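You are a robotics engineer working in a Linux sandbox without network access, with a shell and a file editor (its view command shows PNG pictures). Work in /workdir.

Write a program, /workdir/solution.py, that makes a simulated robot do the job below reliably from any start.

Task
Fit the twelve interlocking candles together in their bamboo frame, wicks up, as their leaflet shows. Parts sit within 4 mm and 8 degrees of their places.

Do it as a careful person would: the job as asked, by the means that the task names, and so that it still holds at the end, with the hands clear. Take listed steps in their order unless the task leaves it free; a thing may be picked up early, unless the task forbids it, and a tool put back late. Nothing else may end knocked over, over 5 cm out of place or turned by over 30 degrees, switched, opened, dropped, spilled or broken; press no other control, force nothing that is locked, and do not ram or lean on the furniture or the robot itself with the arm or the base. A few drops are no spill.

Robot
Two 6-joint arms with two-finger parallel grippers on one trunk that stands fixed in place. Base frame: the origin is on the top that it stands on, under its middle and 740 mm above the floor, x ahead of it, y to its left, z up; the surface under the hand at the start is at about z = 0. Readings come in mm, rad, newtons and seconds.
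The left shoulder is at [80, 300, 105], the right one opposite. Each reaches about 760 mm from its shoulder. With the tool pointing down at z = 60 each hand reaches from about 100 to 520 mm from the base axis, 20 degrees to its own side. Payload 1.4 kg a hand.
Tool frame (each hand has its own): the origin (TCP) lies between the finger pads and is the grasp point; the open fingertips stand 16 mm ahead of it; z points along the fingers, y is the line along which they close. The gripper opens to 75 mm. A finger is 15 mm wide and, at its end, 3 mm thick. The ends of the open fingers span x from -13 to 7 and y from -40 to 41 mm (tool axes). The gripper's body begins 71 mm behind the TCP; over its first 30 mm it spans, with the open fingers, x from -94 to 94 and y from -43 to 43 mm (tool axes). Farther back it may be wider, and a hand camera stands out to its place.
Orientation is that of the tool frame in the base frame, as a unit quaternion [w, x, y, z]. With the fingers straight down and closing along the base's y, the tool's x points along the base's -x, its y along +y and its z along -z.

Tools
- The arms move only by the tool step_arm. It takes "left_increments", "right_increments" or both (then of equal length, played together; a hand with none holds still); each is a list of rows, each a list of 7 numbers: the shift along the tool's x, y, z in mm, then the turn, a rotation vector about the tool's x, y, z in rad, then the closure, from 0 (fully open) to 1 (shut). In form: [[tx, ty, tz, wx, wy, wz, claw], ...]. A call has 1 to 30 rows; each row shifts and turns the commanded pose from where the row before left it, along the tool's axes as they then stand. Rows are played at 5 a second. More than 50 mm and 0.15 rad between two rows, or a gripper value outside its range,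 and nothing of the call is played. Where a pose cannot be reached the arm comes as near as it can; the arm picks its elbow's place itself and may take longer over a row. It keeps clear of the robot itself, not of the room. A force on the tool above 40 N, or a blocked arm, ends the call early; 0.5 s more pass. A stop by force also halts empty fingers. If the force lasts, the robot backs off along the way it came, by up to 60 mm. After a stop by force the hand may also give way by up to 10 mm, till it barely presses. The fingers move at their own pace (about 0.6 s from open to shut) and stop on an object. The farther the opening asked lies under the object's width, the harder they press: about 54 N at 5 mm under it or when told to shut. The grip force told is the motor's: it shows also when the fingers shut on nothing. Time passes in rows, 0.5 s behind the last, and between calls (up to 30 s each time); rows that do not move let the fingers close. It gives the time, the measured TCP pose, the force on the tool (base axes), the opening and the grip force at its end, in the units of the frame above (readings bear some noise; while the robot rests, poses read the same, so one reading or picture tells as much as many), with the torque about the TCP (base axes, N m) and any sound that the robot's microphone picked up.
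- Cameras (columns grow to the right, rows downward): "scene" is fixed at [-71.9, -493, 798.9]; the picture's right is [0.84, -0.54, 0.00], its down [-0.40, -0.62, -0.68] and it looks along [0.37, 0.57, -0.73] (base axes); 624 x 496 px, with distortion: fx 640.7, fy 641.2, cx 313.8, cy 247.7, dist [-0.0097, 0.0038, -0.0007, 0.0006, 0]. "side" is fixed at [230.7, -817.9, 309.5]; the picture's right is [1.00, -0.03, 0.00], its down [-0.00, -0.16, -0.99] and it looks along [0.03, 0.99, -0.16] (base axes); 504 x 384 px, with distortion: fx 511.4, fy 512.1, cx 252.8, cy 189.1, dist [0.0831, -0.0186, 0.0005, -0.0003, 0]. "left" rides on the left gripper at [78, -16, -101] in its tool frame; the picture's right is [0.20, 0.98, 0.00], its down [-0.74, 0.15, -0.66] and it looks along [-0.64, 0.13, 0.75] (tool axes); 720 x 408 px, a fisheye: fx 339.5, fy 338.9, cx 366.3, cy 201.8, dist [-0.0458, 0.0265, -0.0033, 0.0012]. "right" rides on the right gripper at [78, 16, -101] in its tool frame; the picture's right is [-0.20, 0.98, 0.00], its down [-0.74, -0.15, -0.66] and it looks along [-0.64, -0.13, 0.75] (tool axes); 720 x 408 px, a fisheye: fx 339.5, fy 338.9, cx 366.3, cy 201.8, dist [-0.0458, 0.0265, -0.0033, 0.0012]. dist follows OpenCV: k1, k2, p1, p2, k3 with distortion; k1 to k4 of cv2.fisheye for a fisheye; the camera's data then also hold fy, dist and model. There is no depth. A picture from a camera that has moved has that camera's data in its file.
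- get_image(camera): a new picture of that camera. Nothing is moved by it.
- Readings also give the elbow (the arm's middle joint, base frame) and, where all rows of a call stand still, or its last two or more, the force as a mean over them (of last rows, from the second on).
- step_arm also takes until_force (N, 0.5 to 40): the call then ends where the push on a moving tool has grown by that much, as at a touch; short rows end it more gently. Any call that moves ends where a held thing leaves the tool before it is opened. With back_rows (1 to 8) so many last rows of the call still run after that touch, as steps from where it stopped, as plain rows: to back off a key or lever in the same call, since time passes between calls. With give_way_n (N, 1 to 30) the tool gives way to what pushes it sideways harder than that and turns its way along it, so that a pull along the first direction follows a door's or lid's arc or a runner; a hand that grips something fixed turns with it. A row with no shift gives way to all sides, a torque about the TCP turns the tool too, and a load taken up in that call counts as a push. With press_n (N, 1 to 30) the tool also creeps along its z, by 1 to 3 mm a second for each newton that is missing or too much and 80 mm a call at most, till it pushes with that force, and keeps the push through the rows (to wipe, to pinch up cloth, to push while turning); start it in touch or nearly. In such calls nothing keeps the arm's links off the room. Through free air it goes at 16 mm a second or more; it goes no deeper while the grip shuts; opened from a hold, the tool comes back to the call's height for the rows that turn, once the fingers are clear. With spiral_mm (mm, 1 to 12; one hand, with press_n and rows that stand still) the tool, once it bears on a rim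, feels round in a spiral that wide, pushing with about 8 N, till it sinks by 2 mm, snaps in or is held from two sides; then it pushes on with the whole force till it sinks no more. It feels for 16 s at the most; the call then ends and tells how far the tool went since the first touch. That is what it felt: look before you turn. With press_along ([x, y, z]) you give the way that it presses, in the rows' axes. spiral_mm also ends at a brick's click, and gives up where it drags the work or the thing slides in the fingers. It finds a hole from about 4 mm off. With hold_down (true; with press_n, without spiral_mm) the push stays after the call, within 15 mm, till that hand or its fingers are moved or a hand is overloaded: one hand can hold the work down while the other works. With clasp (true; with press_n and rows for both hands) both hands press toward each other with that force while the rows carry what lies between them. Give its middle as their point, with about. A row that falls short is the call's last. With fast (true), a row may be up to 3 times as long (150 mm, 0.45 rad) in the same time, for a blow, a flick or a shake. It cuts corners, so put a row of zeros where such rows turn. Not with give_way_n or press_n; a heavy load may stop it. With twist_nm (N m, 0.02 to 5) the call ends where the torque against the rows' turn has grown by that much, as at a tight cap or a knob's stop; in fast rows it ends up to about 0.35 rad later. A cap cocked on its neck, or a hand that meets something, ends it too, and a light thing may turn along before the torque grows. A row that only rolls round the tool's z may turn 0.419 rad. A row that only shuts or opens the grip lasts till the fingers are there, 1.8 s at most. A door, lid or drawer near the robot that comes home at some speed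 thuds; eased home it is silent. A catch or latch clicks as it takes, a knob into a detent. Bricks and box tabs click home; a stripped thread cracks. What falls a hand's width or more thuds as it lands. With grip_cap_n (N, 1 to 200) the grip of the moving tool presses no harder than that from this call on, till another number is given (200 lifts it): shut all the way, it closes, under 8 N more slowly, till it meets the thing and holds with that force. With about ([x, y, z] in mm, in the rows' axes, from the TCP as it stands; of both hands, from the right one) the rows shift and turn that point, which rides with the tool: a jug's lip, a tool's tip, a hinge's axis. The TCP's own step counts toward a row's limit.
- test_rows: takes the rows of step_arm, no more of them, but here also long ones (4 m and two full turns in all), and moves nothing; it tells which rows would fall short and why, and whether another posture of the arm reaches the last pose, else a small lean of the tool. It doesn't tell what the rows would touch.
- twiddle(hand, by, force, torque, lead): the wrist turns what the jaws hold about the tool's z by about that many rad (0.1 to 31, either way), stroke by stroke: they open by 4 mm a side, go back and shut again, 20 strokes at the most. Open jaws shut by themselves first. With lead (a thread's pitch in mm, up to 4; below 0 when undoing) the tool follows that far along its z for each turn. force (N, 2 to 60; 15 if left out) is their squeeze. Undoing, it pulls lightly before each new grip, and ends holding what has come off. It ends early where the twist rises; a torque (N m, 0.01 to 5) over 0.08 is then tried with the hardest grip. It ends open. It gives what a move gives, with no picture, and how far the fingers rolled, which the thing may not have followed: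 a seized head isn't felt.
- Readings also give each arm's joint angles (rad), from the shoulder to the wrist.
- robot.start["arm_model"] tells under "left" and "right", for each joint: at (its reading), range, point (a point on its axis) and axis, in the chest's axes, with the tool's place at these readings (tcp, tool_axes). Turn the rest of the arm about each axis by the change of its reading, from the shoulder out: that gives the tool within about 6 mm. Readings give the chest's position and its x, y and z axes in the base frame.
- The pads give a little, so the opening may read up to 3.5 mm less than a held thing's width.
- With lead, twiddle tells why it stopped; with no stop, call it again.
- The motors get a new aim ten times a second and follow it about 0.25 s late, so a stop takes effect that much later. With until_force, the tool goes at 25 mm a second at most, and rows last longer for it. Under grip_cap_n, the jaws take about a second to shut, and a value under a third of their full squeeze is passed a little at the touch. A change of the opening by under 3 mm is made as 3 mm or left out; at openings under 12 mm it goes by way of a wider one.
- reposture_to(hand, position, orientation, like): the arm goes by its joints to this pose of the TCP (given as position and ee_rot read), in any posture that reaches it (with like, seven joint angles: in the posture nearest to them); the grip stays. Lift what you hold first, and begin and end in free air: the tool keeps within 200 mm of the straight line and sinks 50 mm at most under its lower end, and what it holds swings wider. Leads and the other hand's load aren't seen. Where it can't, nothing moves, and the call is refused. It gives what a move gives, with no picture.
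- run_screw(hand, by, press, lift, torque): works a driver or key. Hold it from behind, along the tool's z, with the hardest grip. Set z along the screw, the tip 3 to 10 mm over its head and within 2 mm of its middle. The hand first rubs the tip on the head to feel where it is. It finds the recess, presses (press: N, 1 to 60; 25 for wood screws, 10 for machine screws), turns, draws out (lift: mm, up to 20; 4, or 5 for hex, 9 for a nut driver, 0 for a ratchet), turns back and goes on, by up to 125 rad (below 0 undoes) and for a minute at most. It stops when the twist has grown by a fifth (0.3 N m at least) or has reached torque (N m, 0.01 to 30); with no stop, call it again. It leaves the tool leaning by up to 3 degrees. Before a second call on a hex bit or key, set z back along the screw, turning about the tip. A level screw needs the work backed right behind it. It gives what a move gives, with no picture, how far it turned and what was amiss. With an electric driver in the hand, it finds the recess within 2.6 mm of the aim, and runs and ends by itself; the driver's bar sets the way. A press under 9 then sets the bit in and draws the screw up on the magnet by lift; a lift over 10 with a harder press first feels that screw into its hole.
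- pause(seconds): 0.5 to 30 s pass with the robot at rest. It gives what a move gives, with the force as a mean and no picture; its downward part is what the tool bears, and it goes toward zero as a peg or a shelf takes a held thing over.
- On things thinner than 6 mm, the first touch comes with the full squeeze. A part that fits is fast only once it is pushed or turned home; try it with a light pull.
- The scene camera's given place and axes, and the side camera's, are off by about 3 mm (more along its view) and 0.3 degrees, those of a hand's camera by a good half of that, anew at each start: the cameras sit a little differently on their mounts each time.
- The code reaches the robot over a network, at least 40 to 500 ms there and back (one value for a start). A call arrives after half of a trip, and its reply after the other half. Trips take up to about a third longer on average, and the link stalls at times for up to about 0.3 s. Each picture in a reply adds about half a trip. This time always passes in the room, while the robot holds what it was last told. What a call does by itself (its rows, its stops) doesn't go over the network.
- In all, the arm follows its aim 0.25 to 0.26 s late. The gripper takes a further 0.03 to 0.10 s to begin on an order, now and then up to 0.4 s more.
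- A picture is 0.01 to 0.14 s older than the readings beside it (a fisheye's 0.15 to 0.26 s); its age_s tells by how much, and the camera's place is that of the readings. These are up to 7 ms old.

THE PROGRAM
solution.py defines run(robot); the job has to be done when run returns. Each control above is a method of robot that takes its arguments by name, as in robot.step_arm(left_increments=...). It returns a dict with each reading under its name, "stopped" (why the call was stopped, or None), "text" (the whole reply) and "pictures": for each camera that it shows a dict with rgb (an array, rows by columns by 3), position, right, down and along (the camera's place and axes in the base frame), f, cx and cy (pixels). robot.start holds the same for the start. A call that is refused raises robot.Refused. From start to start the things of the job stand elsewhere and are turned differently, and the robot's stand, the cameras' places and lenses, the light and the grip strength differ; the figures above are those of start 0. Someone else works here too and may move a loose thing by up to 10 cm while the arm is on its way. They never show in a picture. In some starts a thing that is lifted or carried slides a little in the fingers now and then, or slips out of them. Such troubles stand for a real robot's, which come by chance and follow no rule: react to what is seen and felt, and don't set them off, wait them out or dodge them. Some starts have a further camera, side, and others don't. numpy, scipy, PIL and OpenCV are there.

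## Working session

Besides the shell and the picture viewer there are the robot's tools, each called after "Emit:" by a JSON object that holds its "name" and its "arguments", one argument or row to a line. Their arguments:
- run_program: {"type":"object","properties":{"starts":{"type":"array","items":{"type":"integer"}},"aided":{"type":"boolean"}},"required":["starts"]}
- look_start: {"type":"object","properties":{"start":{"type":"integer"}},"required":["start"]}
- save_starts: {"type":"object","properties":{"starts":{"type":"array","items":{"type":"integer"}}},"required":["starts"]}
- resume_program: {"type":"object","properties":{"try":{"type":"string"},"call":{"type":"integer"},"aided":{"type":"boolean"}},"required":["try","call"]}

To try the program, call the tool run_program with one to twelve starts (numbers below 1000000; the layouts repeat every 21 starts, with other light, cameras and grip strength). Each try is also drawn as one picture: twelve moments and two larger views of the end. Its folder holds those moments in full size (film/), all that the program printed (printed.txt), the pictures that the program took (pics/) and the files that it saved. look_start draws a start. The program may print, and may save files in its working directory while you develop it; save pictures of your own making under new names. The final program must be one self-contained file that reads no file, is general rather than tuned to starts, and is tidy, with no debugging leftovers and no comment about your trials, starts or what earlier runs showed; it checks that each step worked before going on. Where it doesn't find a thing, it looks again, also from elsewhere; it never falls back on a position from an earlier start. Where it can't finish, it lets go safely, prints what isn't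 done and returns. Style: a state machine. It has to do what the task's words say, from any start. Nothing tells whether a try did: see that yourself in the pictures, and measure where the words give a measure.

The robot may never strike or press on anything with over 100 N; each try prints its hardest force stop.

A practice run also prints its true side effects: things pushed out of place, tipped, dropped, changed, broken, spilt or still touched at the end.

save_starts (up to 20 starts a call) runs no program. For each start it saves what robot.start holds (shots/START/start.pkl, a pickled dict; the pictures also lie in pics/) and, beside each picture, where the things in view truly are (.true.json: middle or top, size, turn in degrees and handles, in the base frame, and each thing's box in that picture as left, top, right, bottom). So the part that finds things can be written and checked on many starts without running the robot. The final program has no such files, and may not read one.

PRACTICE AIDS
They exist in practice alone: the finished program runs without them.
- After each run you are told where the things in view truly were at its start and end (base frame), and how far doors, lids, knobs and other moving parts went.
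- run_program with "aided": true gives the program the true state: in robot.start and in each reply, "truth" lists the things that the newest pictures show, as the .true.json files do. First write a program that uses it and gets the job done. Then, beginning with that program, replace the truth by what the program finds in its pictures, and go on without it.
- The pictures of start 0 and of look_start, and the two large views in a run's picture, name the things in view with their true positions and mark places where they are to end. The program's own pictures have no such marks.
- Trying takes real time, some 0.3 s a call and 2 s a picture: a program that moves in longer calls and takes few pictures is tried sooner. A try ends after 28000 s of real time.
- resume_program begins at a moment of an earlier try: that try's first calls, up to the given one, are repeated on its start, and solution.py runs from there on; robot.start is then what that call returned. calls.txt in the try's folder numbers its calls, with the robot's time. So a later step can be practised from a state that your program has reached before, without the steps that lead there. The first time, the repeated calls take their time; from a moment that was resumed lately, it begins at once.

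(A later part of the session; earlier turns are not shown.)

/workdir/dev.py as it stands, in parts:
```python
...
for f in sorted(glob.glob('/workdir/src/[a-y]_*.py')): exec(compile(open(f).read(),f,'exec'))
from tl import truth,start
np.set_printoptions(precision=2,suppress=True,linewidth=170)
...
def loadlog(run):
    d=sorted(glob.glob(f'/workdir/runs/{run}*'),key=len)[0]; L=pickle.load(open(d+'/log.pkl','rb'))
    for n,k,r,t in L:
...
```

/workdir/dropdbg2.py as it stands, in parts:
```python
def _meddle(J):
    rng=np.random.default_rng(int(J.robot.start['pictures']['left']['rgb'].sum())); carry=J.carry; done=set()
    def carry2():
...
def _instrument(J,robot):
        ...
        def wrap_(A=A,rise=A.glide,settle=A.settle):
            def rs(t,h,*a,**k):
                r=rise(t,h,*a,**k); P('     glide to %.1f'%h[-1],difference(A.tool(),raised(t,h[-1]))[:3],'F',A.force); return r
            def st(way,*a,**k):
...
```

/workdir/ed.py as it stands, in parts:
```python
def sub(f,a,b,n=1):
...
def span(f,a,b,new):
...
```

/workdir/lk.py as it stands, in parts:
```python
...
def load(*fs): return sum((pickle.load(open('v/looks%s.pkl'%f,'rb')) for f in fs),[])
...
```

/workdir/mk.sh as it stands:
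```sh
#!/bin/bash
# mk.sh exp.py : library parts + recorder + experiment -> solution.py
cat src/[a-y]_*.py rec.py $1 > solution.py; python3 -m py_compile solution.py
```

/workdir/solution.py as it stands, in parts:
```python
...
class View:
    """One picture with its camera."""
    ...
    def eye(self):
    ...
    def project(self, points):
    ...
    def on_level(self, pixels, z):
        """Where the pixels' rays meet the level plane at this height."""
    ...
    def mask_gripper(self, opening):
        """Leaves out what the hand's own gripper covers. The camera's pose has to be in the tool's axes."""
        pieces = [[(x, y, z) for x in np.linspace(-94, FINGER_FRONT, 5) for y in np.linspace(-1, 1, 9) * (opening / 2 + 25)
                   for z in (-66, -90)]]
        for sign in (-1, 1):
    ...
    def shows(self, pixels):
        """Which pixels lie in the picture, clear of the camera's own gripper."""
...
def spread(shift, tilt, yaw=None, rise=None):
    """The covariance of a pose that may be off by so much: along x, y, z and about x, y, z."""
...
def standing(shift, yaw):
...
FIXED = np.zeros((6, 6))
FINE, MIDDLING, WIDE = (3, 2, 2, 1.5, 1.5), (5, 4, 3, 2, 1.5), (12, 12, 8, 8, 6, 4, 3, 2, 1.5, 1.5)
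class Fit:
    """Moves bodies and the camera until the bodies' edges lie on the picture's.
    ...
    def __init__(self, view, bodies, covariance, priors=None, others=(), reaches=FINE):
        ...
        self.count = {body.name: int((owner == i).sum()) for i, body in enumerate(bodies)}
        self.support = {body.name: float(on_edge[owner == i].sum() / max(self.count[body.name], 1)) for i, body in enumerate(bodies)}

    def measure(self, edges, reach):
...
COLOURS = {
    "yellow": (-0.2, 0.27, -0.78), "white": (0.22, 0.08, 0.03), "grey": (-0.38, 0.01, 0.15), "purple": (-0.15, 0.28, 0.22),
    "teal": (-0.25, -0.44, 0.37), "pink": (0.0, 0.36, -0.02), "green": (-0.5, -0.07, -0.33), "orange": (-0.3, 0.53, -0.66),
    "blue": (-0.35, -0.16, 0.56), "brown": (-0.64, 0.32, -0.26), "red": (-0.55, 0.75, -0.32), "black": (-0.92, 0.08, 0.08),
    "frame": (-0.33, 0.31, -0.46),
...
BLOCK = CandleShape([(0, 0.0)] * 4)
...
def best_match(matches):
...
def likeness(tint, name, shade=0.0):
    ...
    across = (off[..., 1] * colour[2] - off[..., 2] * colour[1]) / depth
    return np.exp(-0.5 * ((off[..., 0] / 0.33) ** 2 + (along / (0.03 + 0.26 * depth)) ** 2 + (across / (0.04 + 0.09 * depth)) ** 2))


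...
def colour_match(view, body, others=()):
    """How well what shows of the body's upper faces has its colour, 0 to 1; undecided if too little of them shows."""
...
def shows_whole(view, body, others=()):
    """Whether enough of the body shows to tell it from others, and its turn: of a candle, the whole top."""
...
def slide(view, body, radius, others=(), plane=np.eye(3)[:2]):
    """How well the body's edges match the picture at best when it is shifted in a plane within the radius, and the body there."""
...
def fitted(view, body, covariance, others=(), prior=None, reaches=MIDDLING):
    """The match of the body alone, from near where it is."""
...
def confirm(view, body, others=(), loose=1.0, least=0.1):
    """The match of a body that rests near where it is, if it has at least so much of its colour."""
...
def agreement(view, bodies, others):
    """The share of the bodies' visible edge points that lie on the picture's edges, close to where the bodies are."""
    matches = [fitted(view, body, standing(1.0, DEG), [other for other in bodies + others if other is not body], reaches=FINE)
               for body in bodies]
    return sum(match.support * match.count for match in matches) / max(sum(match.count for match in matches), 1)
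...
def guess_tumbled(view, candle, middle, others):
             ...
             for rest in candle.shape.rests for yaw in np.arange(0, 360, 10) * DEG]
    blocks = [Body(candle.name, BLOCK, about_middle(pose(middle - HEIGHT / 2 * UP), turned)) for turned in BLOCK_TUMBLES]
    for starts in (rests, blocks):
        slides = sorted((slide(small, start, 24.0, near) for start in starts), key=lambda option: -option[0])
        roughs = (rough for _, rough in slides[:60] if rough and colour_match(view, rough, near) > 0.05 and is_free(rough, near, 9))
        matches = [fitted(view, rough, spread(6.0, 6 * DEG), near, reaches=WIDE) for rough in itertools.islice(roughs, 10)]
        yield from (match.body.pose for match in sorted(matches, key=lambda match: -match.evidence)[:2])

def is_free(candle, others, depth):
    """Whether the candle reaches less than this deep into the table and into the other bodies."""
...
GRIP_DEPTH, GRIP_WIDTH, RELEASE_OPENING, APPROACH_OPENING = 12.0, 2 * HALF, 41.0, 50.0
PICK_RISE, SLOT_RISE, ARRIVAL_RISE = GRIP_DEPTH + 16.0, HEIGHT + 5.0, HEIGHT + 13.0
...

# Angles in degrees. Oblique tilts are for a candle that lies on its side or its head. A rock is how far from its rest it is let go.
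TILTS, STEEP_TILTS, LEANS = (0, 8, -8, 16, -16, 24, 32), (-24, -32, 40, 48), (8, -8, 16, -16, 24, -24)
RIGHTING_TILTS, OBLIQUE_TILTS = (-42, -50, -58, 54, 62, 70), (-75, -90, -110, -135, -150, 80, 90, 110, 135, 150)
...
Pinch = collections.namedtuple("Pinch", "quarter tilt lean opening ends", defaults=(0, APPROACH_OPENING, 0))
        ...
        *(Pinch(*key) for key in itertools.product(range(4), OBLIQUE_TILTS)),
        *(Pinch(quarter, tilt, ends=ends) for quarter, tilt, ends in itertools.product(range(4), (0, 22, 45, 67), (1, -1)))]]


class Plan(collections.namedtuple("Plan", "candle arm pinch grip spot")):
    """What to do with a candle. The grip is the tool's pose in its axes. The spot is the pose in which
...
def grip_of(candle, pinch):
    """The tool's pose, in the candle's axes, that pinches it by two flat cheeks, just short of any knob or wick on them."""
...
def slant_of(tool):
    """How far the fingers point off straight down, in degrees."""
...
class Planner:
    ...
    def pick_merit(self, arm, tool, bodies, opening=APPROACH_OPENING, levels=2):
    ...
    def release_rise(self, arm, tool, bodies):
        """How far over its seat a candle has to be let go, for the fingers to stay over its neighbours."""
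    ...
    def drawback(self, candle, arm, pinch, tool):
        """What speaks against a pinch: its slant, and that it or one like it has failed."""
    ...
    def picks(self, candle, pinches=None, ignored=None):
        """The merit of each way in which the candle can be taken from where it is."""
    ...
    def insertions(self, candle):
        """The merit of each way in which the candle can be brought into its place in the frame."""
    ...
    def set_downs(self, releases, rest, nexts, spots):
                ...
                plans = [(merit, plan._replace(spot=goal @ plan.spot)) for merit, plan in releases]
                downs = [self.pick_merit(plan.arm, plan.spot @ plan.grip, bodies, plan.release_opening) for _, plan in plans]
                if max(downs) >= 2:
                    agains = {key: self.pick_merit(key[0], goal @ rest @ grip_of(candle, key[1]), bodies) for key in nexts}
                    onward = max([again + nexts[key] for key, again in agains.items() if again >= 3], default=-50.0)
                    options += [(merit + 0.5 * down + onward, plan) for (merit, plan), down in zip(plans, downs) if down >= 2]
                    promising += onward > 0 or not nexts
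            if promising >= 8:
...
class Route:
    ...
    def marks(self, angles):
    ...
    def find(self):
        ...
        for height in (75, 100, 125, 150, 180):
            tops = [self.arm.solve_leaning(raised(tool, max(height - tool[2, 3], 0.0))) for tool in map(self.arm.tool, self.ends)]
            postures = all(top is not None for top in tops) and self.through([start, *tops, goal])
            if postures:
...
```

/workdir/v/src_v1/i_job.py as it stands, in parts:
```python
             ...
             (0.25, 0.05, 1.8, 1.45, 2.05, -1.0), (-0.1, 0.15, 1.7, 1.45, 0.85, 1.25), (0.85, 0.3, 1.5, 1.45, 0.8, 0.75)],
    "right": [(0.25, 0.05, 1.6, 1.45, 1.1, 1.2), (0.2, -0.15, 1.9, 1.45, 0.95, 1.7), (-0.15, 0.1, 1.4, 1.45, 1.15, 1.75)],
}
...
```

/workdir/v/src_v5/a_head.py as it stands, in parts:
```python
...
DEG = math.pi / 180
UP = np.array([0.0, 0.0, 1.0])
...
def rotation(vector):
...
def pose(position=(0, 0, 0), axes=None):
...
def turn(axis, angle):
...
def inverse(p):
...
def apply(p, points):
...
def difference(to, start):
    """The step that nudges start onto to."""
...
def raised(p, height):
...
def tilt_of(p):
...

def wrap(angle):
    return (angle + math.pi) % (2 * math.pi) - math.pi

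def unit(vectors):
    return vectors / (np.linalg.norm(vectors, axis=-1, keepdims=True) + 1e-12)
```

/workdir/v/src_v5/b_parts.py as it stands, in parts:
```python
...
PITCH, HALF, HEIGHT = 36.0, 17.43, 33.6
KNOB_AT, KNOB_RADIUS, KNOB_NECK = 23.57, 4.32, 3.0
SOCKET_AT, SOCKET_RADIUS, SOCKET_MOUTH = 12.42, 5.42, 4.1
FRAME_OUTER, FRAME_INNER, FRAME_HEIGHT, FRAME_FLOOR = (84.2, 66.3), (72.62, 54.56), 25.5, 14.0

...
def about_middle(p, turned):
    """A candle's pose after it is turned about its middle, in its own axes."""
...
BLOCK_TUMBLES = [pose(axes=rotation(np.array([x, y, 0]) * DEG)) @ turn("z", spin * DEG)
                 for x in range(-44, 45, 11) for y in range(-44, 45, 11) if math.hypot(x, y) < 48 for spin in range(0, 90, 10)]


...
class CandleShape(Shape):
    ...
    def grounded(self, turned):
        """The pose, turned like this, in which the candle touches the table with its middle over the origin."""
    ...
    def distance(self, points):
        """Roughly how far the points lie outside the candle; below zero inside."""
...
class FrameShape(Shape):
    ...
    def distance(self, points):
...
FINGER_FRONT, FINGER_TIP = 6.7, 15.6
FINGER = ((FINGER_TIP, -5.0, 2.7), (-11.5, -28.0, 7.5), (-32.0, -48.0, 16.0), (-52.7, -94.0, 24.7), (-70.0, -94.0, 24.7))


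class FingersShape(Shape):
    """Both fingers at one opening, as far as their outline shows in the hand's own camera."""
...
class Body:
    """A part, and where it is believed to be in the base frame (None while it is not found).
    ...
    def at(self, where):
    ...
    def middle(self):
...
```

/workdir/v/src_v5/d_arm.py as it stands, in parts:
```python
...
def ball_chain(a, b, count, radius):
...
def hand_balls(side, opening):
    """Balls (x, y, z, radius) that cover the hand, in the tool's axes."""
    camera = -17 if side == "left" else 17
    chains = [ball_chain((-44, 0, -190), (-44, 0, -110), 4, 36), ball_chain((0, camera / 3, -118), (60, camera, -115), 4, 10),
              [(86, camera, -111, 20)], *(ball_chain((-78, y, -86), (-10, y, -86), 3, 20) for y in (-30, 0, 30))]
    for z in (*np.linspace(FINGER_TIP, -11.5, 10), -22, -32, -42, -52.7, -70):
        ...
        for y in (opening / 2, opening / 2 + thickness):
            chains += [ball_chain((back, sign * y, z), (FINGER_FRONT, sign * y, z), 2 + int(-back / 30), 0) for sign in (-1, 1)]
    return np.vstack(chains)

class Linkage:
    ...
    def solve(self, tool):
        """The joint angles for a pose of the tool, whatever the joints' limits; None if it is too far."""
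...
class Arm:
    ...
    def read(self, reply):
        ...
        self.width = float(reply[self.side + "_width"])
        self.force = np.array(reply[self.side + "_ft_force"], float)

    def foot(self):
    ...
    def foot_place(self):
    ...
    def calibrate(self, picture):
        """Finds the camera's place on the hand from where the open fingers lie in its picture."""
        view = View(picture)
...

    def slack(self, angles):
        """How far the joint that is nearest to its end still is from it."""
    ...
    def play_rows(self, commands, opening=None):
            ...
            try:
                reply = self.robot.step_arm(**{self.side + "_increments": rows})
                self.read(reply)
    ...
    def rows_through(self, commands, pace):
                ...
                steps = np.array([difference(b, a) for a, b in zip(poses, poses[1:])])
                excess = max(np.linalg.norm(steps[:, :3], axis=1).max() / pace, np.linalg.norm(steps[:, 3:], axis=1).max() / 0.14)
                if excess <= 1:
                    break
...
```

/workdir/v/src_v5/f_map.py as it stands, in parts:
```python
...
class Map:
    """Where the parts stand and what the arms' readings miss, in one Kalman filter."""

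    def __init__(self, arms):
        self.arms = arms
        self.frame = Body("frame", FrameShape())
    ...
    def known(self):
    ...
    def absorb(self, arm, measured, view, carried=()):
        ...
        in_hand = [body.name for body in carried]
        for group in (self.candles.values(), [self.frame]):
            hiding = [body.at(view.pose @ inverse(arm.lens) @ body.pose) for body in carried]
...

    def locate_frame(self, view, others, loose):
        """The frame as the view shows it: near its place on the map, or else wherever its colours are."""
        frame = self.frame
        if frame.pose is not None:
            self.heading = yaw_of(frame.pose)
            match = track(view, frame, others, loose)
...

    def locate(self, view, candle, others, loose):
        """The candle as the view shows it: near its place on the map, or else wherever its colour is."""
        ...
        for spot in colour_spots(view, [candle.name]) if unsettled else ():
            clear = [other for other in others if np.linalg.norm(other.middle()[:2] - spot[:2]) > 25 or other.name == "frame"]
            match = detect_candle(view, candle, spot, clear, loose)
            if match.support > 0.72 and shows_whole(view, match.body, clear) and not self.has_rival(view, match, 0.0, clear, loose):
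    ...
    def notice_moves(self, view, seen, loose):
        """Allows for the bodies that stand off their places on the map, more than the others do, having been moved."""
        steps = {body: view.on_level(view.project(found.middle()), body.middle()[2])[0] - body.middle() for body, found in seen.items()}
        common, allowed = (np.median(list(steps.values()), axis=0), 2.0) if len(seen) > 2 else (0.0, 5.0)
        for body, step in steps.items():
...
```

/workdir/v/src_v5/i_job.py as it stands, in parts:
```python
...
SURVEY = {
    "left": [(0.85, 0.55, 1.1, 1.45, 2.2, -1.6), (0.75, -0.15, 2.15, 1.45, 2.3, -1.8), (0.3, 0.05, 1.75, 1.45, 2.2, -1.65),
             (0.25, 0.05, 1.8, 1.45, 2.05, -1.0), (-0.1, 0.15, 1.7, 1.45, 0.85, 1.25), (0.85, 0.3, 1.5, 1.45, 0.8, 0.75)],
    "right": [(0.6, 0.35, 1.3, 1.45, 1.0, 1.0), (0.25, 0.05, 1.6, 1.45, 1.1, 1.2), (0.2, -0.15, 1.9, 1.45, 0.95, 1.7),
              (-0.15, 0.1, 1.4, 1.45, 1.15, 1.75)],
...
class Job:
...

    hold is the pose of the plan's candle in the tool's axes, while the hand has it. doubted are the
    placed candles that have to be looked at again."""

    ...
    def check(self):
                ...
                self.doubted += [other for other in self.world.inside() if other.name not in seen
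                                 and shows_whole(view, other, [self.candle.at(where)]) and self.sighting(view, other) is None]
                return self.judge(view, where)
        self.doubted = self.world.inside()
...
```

```bash
cd /workdir && diff -rq src v/src_v5; cat > v/wrap.py <<'E'
R={}
R['b_parts']={
43:'''                 for x in range(-44, 45, 11) for y in range(-44, 45, 11) if math.hypot(x, y) < 48
                 for spin in range(0, 90, 10)]''',
93:'''                at, radius, neck = KNOB if kind > 0 else SOCKET''',
113:'''        sunk = UP * (HALF - HEIGHT / 2)
        self.swatches = np.vstack([apply(about_middle(np.eye(4), turned), face + sunk * (abs(turned[2, 2]) < 0.5))''',
118:'''        depths = ndimage.distance_transform_edt(1 - inside) - ndimage.distance_transform_edt(inside)
        self.field = np.float32(depths / 10 + 0.05)''',
179:'''FINGER = ((FINGER_TIP, -5.0, 2.7), (-11.5, -28.0, 7.5), (-32.0, -48.0, 16.0), (-52.7, -94.0, 24.7),
          (-70.0, -94.0, 24.7))'''}
R['c_view']={
85:'''        pieces = [[(x, y, z) for x in np.linspace(-94, FINGER_FRONT, 5)
                   for y in np.linspace(-1, 1, 9) * (opening / 2 + 25) for z in (-66, -90)]]''',86:None,
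143:'''    crosswise = np.linalg.norm(np.cross(ahead, tangents @ body.pose[:3, :3].T), axis=1) > 0.25
    keep = view.shows(view.project(world)) & crosswise''',
170:'''    nearness = np.exp(-0.5 * np.minimum((offsets / (0.6 * reach)) ** 2, 50))
    merit = np.where(peak, strength * middle ** 0.25 * nearness, 0.0)''',
220:'''        self.support = {body.name: float(on_edge[owner == i].sum() / max(self.count[body.name], 1))
                        for i, body in enumerate(bodies)}'''}
R['d_arm']={
32:'''    chains = [ball_chain((-44, 0, -190), (-44, 0, -110), 4, 36),
              ball_chain((0, camera / 3, -118), (60, camera, -115), 4, 10),''',
35:'''        back, thickness = (np.interp(-z, -np.array(FINGER)[:, 0], np.array(FINGER)[:, i]) for i in (1, 2))''',
37:'''            chains += [ball_chain((back, sign * y, z), (FINGER_FRONT, sign * y, z), 2 + int(-back / 30), 0)
                       for sign in (-1, 1)]''',
243:'''                excess = max(np.linalg.norm(steps[:, :3], axis=1).max() / pace,
                             np.linalg.norm(steps[:, 3:], axis=1).max() / 0.14)''',
275:'''        """Takes the tool straight through these heights over a pose. Gives how far above the last it ends."""''',
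276:'''        commands = [self.command_for(self.reach(raised(tool, height))) for height in heights]
        self.play_rows(self.rows_through(commands, 40.0))'''}
R['e_find']={
7:'''    "yellow": (-0.2, 0.27, -0.78), "white": (0.22, 0.08, 0.03), "grey": (-0.38, 0.01, 0.15),
    "purple": (-0.15, 0.28, 0.22), "teal": (-0.25, -0.44, 0.37), "pink": (0.0, 0.36, -0.02),''',
8:'''    "green": (-0.5, -0.07, -0.33), "orange": (-0.3, 0.53, -0.66), "blue": (-0.35, -0.16, 0.56),''',
9:'''    "brown": (-0.64, 0.32, -0.26), "red": (-0.55, 0.75, -0.32), "black": (-0.92, 0.08, 0.08),''',
39:'''    return np.exp(-0.5 * ((off[..., 0] / 0.33) ** 2 + (along / (0.03 + 0.26 * depth)) ** 2
                          + (across / (0.04 + 0.09 * depth)) ** 2))''',
43:'''    brightness, red, blue = np.moveaxis(tint, -1, 0)
    return (np.abs(brightness + 0.15) < 0.65) & (np.abs(red + 0.015) < 0.06) & (np.abs(blue + 0.02) < 0.14)''',
69:'''    """Shifts the body in a plane, within the radius, to where its edges match best. Gives that score and the body."""''',
83:'''    row, column = np.clip(moved[..., 1], 0, rows - 1), np.clip(moved[..., 0], 0, columns - 1)
    cells = (direction[:, None] * rows + row) * columns + column''',
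97:'''    priors = [body.pose if prior is None else prior, view.pose]
    fit = Fit(view, [found], block_diag(covariance, FIXED), priors, others, reaches)''',
143:'''    matches = [confirm(view, rough, others, loose) for rough in roughs]
    return best_match(match for match in matches if match.count >= 100)''',
154:'''    matches = [fitted(view, body, standing(1.0, DEG), [other for other in bodies + others if other is not body],
                      reaches=FINE) for body in bodies]''',155:None,
191:'''    """Likely poses of a candle with its middle near this one: resting on something level, or leaning."""''',
196:'''    blocks = [Body(candle.name, BLOCK, about_middle(pose(middle - HEIGHT / 2 * UP), turned))
              for turned in BLOCK_TUMBLES]''',
199:'''        roughs = (rough for _, rough in slides[:60]
                  if rough and colour_match(view, rough, near) > 0.05 and is_free(rough, near, 9))''',
200:'''        matches = [fitted(view, rough, spread(6.0, 6 * DEG), near, reaches=WIDE)
                   for rough in itertools.islice(roughs, 10)]''',
220:'''    """The matches of the best among the likeliest guesses, each in all 24 ways in which it can fill its block."""''',
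242:'''        swung = tool @ pose(10 * UP) @ turn("y", swing) @ pose(-10 * UP) @ hold
        _, rough = slide(view, candle.at(swung), 12.0, plane=tool[:3, 0:3:2].T)'''}
R['f_map']={
49:'''        return [body for body in self.known() if body is not self.frame and body.name not in self.placed]''',
58:'''        """Starts the estimate of a candle in the frame afresh: but for these errors, as sure as the frame's."""''',
92:'''                    found = locate(view, body, others, loose)''',
100:'''            angles = arm.linkage.solve(inverse(arm.foot()) @ view.pose @ inverse(arm.lens))
            arm.play = arm.play if angles is None else angles - measured - arm.errors[:6]''',
133:'''            clear = [other for other in others
                     if np.linalg.norm(other.middle()[:2] - spot[:2]) > 25 or other.name == "frame"]''',
135:'''            if (match.support > 0.72 and shows_whole(view, match.body, clear)
                    and not self.has_rival(view, match, 0.0, clear, loose)):''',
164:'''        """Likely poses of a candle that lies in any way within these cells: on the table, the frame or its candles."""''',
189:'''        steps = {body: view.on_level(view.project(found.middle()), body.middle()[2])[0] - body.middle()
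                 for body, found in seen.items()}''',
193:'''            yaw = difference(seen[body].pose, body.pose)[5]
            if np.linalg.norm(step - common) > limit or abs(yaw) > 5 * DEG * loose:''',
238:'''        near = [other for other in self.inside() if np.linalg.norm((self.seat(other) - place)[:3, 3]) < 1.6 * PITCH]'''}
R['g_room']={
27:'''        feet = [(arm.foot_place(), 46, 80) for arm in arms]
        for centre, radius, height in [((0, 0), 52, 55), ((0, 0), 38, 420), *feet]:''',
34:'''        at_right = np.uint8(taken & (y < -70) & (x < 490))
        for outline in cv2.findContours(at_right, cv2.RETR_EXTERNAL, cv2.CHAIN_APPROX_SIMPLE)[0]:'''}
R['h_plan']={
9:'''# Angles in degrees. Oblique tilts are for a candle that lies on its side or its head.
# A rock is how far from its rest a candle is let go.''',
23:'''        *(Pinch(quarter, tilt, ends=ends)
          for quarter, tilt, ends in itertools.product(range(4), (0, 22, 45, 67), (1, -1)))]]''',
41:'''    """The tool's pose, in the candle's axes, that pinches two flat cheeks just short of any knob or wick on them."""''',
119:'''        openings = (GRIP_WIDTH - 2, RELEASE_OPENING + 2)
        tips = apply(tool, np.vstack([hand_balls(arm.side, opening)[:, :3] for opening in openings]))''',
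128:'''        has_failed = (candle, arm, pinch) in failures
        return 0.2 * slant_of(tool) + 0.2 * abs(pinch.lean) + 4 * len(failures) + 50 * has_failed''',
138:'''                merit -= self.drawback(candle, arm, pinch, tool)
                result[arm, pinch] = merit - 50 * arm.crowds_foot(tool, pinch.opening)''',
148:'''                merit -= 0.3 * self.release_rise(arm, tool, bodies)
                result[arm, pinch] = merit - 0.5 * self.drawback(candle, arm, pinch, tool)''',
155:'''        direct = {key: picks[key] + insertions[key] + (key[0] is active) for key in picks if key in insertions}''',
176:'''        """The plan that sets the candle in hand down on a new spot: held as it is now, or else as it was taken."""''',
185:'''        gaps = [body.distance(spots) for body in self.world.others(candle)]
        room = np.min([self.room.distance(spots) - 15, *gaps], axis=0)''',
186:'''        ends = [start] if self.world.frame.pose is None else [start, self.world.frame.middle()]
        way = sum(np.linalg.norm(spots - end, axis=1) for end in ends)''',
216:'''            spot = candle.shape.grounded(pose(axes=rotation(closing * rock * DEG)) @ rest)
            plan = Plan(candle, arm, pinch, held, spot)''',
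223:'''        """The releases moved to the spots and turned in any way, with merits that count the best next pinch."""''',
230:'''                downs = [self.pick_merit(plan.arm, plan.spot @ plan.grip, bodies, plan.release_opening)
                         for _, plan in plans]''',
232:'''                    agains = {(arm, pinch): self.pick_merit(arm, goal @ rest @ grip_of(candle, pinch), bodies)
                              for arm, pinch in nexts}''',
234:'''                    options += [(merit + 0.5 * down + onward, plan)
                                for (merit, plan), down in zip(plans, downs) if down >= 2]''',
273:'''        shift = np.linalg.norm(self.marks(start) - self.marks(end), axis=1).max()
        travel = shift + 20 * np.abs(end - start).max() + 1e-6''',
296:'''            tops = [self.arm.solve_leaning(raised(tool, max(height - tool[2, 3], 0.0)))
                    for tool in map(self.arm.tool, self.ends)]'''}
R['i_job']={
7:'''    "left": [(0.85, 0.55, 1.1, 1.45, 2.2, -1.6), (0.75, -0.15, 2.15, 1.45, 2.3, -1.8),
             (0.3, 0.05, 1.75, 1.45, 2.2, -1.65), (0.25, 0.05, 1.8, 1.45, 2.05, -1.0),''',
8:'''             (-0.1, 0.15, 1.7, 1.45, 0.85, 1.25), (0.85, 0.3, 1.5, 1.45, 0.8, 0.75)],''',
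9:'''    "right": [(0.6, 0.35, 1.3, 1.45, 1.0, 1.0), (0.25, 0.05, 1.6, 1.45, 1.1, 1.2),''',
10:'''              (0.2, -0.15, 1.9, 1.45, 0.95, 1.7), (-0.15, 0.1, 1.4, 1.45, 1.15, 1.75)],''',
89:'''        """The pose in which the view shows the candle in or over its place, unless the fingers felt that empty."""''',
215:'''        """Takes up a lost or tumbled candle, or else the leaflet's next, and plans the hand and the grip for it."""''',
259:'''        """Brings the open hand over the candle, and makes sure that it is there, turned as believed, and free."""''',
323:'''        if (self.is_held_up(tool, ENTRY_HEIGHTS, 2.5, 2.8)
                or self.is_held_up(tool, steps(ENTRY_HEIGHTS[-1], height, 2.5), 3.2, 3.5)):''',
362:'''        """Makes sure that the candle has gone all the way down in its place, and that the others are in theirs."""''',
369:'''                                 and shows_whole(view, other, [self.candle.at(where)])
                                 and self.sighting(view, other) is None]''',
375:'''        """Pushes down a candle that seems high, with a fingertip on each side of its wick, and feels its height."""''',
381:'''            heights = np.r_[steps(start, end + 6, 5), steps(end + 6, end, 1.5), end]
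            self.felt_heights[candle] = end + arm.glide(tool, heights)''',
393:'''        least = self.planner.release_rise(arm, tool, self.world.others(self.candle))
        tool = raised(tool, max(where[2, 3] - FRAME_FLOOR, least))''',
412:'''        slack = self.planner.slack(arm, arm.reach(raised(tool, 3 - lowest)), plan.release_opening, self.world.known(),
                                   load[::8])
        if slack < -2.5 or tilt_of(tool @ self.hold @ inverse(plan.spot)) > (abs(plan.pinch.lean) + 10) * DEG:''',413:None,
415:'''        stages = steps(PICK_RISE, 13 - lowest, 6), np.array([8, 4, 2, 0, -1]) - lowest
        if any(arm.glide(tool, heights) > 7 for heights in stages):'''}
for f,D in R.items():
    L=open('v/src_v5/%s.py'%f).read().split('\n')
    for n in sorted(D,reverse=True): L[n-1:n]=[] if D[n] is None else D[n].split('\n')
    open('src/%s.py'%f,'w').write('\n'.join(L))
from ed import *
sub('src/b_parts.py','''KNOB_AT, KNOB_RADIUS, KNOB_NECK = 23.57, 4.32, 3.0
SOCKET_AT, SOCKET_RADIUS, SOCKET_MOUTH = 12.42, 5.42, 4.1
''','''# A knob and a socket: how far its centre is from the candle's, its radius, and half the width of its neck.
KNOB, SOCKET = (23.57, 4.32, 3.0), (12.42, 5.42, 4.1)
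KNOB_RADIUS = KNOB[1]
''')
f='src/f_map.py'
sub(f,'for group in (self.candles.values(), [self.frame]):','for group, locate in ((self.candles.values(), self.locate_candle), ([self.frame], self.locate_frame)):')
sub(f,'def locate(self, view, candle','def locate_candle(self, view, candle')
sub(f,'def locate_frame(self, view, others, loose):','def locate_frame(self, view, frame, others, loose):')
sub(f,'''        frame = self.frame
        if frame.pose is not None:
            self.heading''','''        if frame.pose is not None:
            self.heading''')
sub(f,'''    """Where the parts stand and what the arms' readings miss, in one Kalman filter."""
''','''    """Where the parts stand and what the arms' readings miss, in one Kalman filter.

    placed are the names of the candles in the frame, and heading is how the frame was turned when last known."""
''')
span('src/a_head.py','def wrap(angle)','def unit(','')
sub('dev.py',"from tl import","wrap=lambda a:(a+math.pi)%(2*math.pi)-math.pi\nfrom tl import")
f='src/d_arm.py'
sub(f,'''        self.force = np.array(reply[self.side + "_ft_force"], float)
''','')
sub('dbg.py',"'F',A.force)","'F',np.array(robot.log[-1][2][A.side+'_ft_force']))")
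span(f,'''        """Finds the camera's place on the hand''','    def slack(self, angles)','''        """Finds the camera's place on the hand from the open fingers in its picture, or else keeps the given one."""
        view = View(picture)
        view.pose = self.lens = inverse(self.reading) @ view.pose
        fingers = Body("fingers", FingersShape(self.width), np.eye(4))
        if Fit(view, [fingers], block_diag(FIXED, spread(2.0, 0.0)), reaches=WIDE).support["fingers"] > 0.5:
            self.lens = view.pose

''')
f='src/i_job.py'
sub(f,'''    hold is the pose of the plan's candle in the tool's axes, while the hand has it. doubted are the
    placed candles that have to be looked at again."""''','''    When all goes well: survey, then for each candle choose, approach, grip, carry, align, insert, release and
    check, and at last inspect, finish and report. The other states put right what these find amiss.

    hold is the pose of the plan's candle in the tool's axes, while the hand has it. doubted are the placed
    candles that have to be looked at again."""''')
E
sed -n '412,413p' v/src_v5/i_job.py | cut -c1-80; cp v/wrap.py wrap_tmp.py; python3 wrap_tmp.py; rm wrap_tmp.py; awk 'length>120 {print FILENAME":"FNR":"$0}' src/[a-y]_*.py
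cat > t51.py <<'E'
# replays a logged try through the present solution.py and compares the commands
import sys,pickle,glob,os,cv2,numpy as np,time
d='/workdir/runs/'+sys.argv[1]; L=pickle.load(open(d+'/log.pkl','rb')); src=open('/workdir/solution.py').read(); os.makedirs('/tmp/rp'+sys.argv[1],exist_ok=True); os.chdir('/tmp/rp'+sys.argv[1])
class Diverged(BaseException): pass
class Rob:
    Refused=type('Refused',(Exception,),{}); n=0; worst=0
    def reply(s):
        r=dict(L[s.n][2]); r['pictures']={c:dict(p,rgb=cv2.imdecode(p['rgb'],1)) for c,p in r.get('pictures',{}).items()}; return r
    def __getattr__(s,name):
        def f(**k):
            s.n+=1; m,kk=L[s.n][:2]
            if m!=name or k.keys()!=kk.keys(): raise Diverged(s.n,name,m)
            if name=='step_arm':
                a,b=(np.array(list(x.values())[0]) for x in (k,kk))
                if a.shape!=b.shape or np.abs(a-b).max()>0.05: raise Diverged(s.n,L[s.n][3],a.shape,b.shape,a.shape==b.shape and np.abs(a-b).max())
                s.worst=max(s.worst,np.abs(a-b).max())
            return s.reply()
        return f
R=Rob(); R.start=R.reply(); G={}; exec(compile(src,'solution.py','exec'),G)
try: G['run'](R); print(sys.argv[1],'same through',R.n,'of',len(L)-1,'worst',R.worst)
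except Diverged as e: print(sys.argv[1],'DIVERGED',e)
E
export OMP_NUM_THREADS=1 OPENBLAS_NUM_THREADS=1; cat v/drop_q.py drop2.py dbg.py > dropdbg2.py; ./mk.sh dropdbg2.py; (python3 t51.py 019_start53 2>&1 | tail -1 > v/o1.txt &); python3 t51.py 019_start58 2>&1 | tail -1; sleep 20; cat v/o1.txt
```

```text
        if (tilt_of(tool @ self.hold @ inverse(plan.spot)) > (abs(plan.pinch.lea
                or self.planner.slack(arm, arm.reach(raised(tool, 3 - lowest)), 
019_start58 same through 495 of 495 worst 0
019_start53 same through 466 of 466 worst 0
```

```bash
cd /workdir && ls && wc -l src/*.py && cat mk.sh
```

```text
__pycache__
ba.py
cam0.py
dbg.py
dev.py
drop.py
drop2.py
dropdbg.py
dropdbg2.py
e1.py
e2.py
e3.py
e4.py
ed.py
exp_base.py
kin0.py
lk.py
mk.sh
pics
rec.py
runs
shots
solution.py
src
start0
t1.py
t10.py
t11.py
t12.py
t13.py
t14.py
t15.py
t16.py
t17.py
t18.py
t19.py
t2.py
t20.py
t21.py
t22.py
t23.py
t24.py
t25.py
t26.py
t27.py
t28.py
t29.py
t3.py
t30.py
t31.py
t32.py
t33.py
t34.py
t35.py
t36.py
t37.py
t38.py
t39.py
t4.py
t40.py
t41.py
t42.py
t43.py
t44.py
t45.py
t46.py
t47.py
t48.py
t49.py
t5.py
t50.py
t51.py
t6.py
t7.py
t8.py
t9.py
tl.py
v
    94 src/a_head.py
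   228 src/b_parts.py
   237 src/c_view.py
   282 src/d_arm.py
   268 src/e_find.py
   274 src/f_map.py
    56 src/g_room.py
   340 src/h_plan.py
   509 src/i_job.py
  2288 total
#!/bin/bash
# mk.sh exp.py : library parts + recorder + experiment -> solution.py
cat src/[a-y]_*.py rec.py $1 > solution.py; python3 -m py_compile solution.py
```

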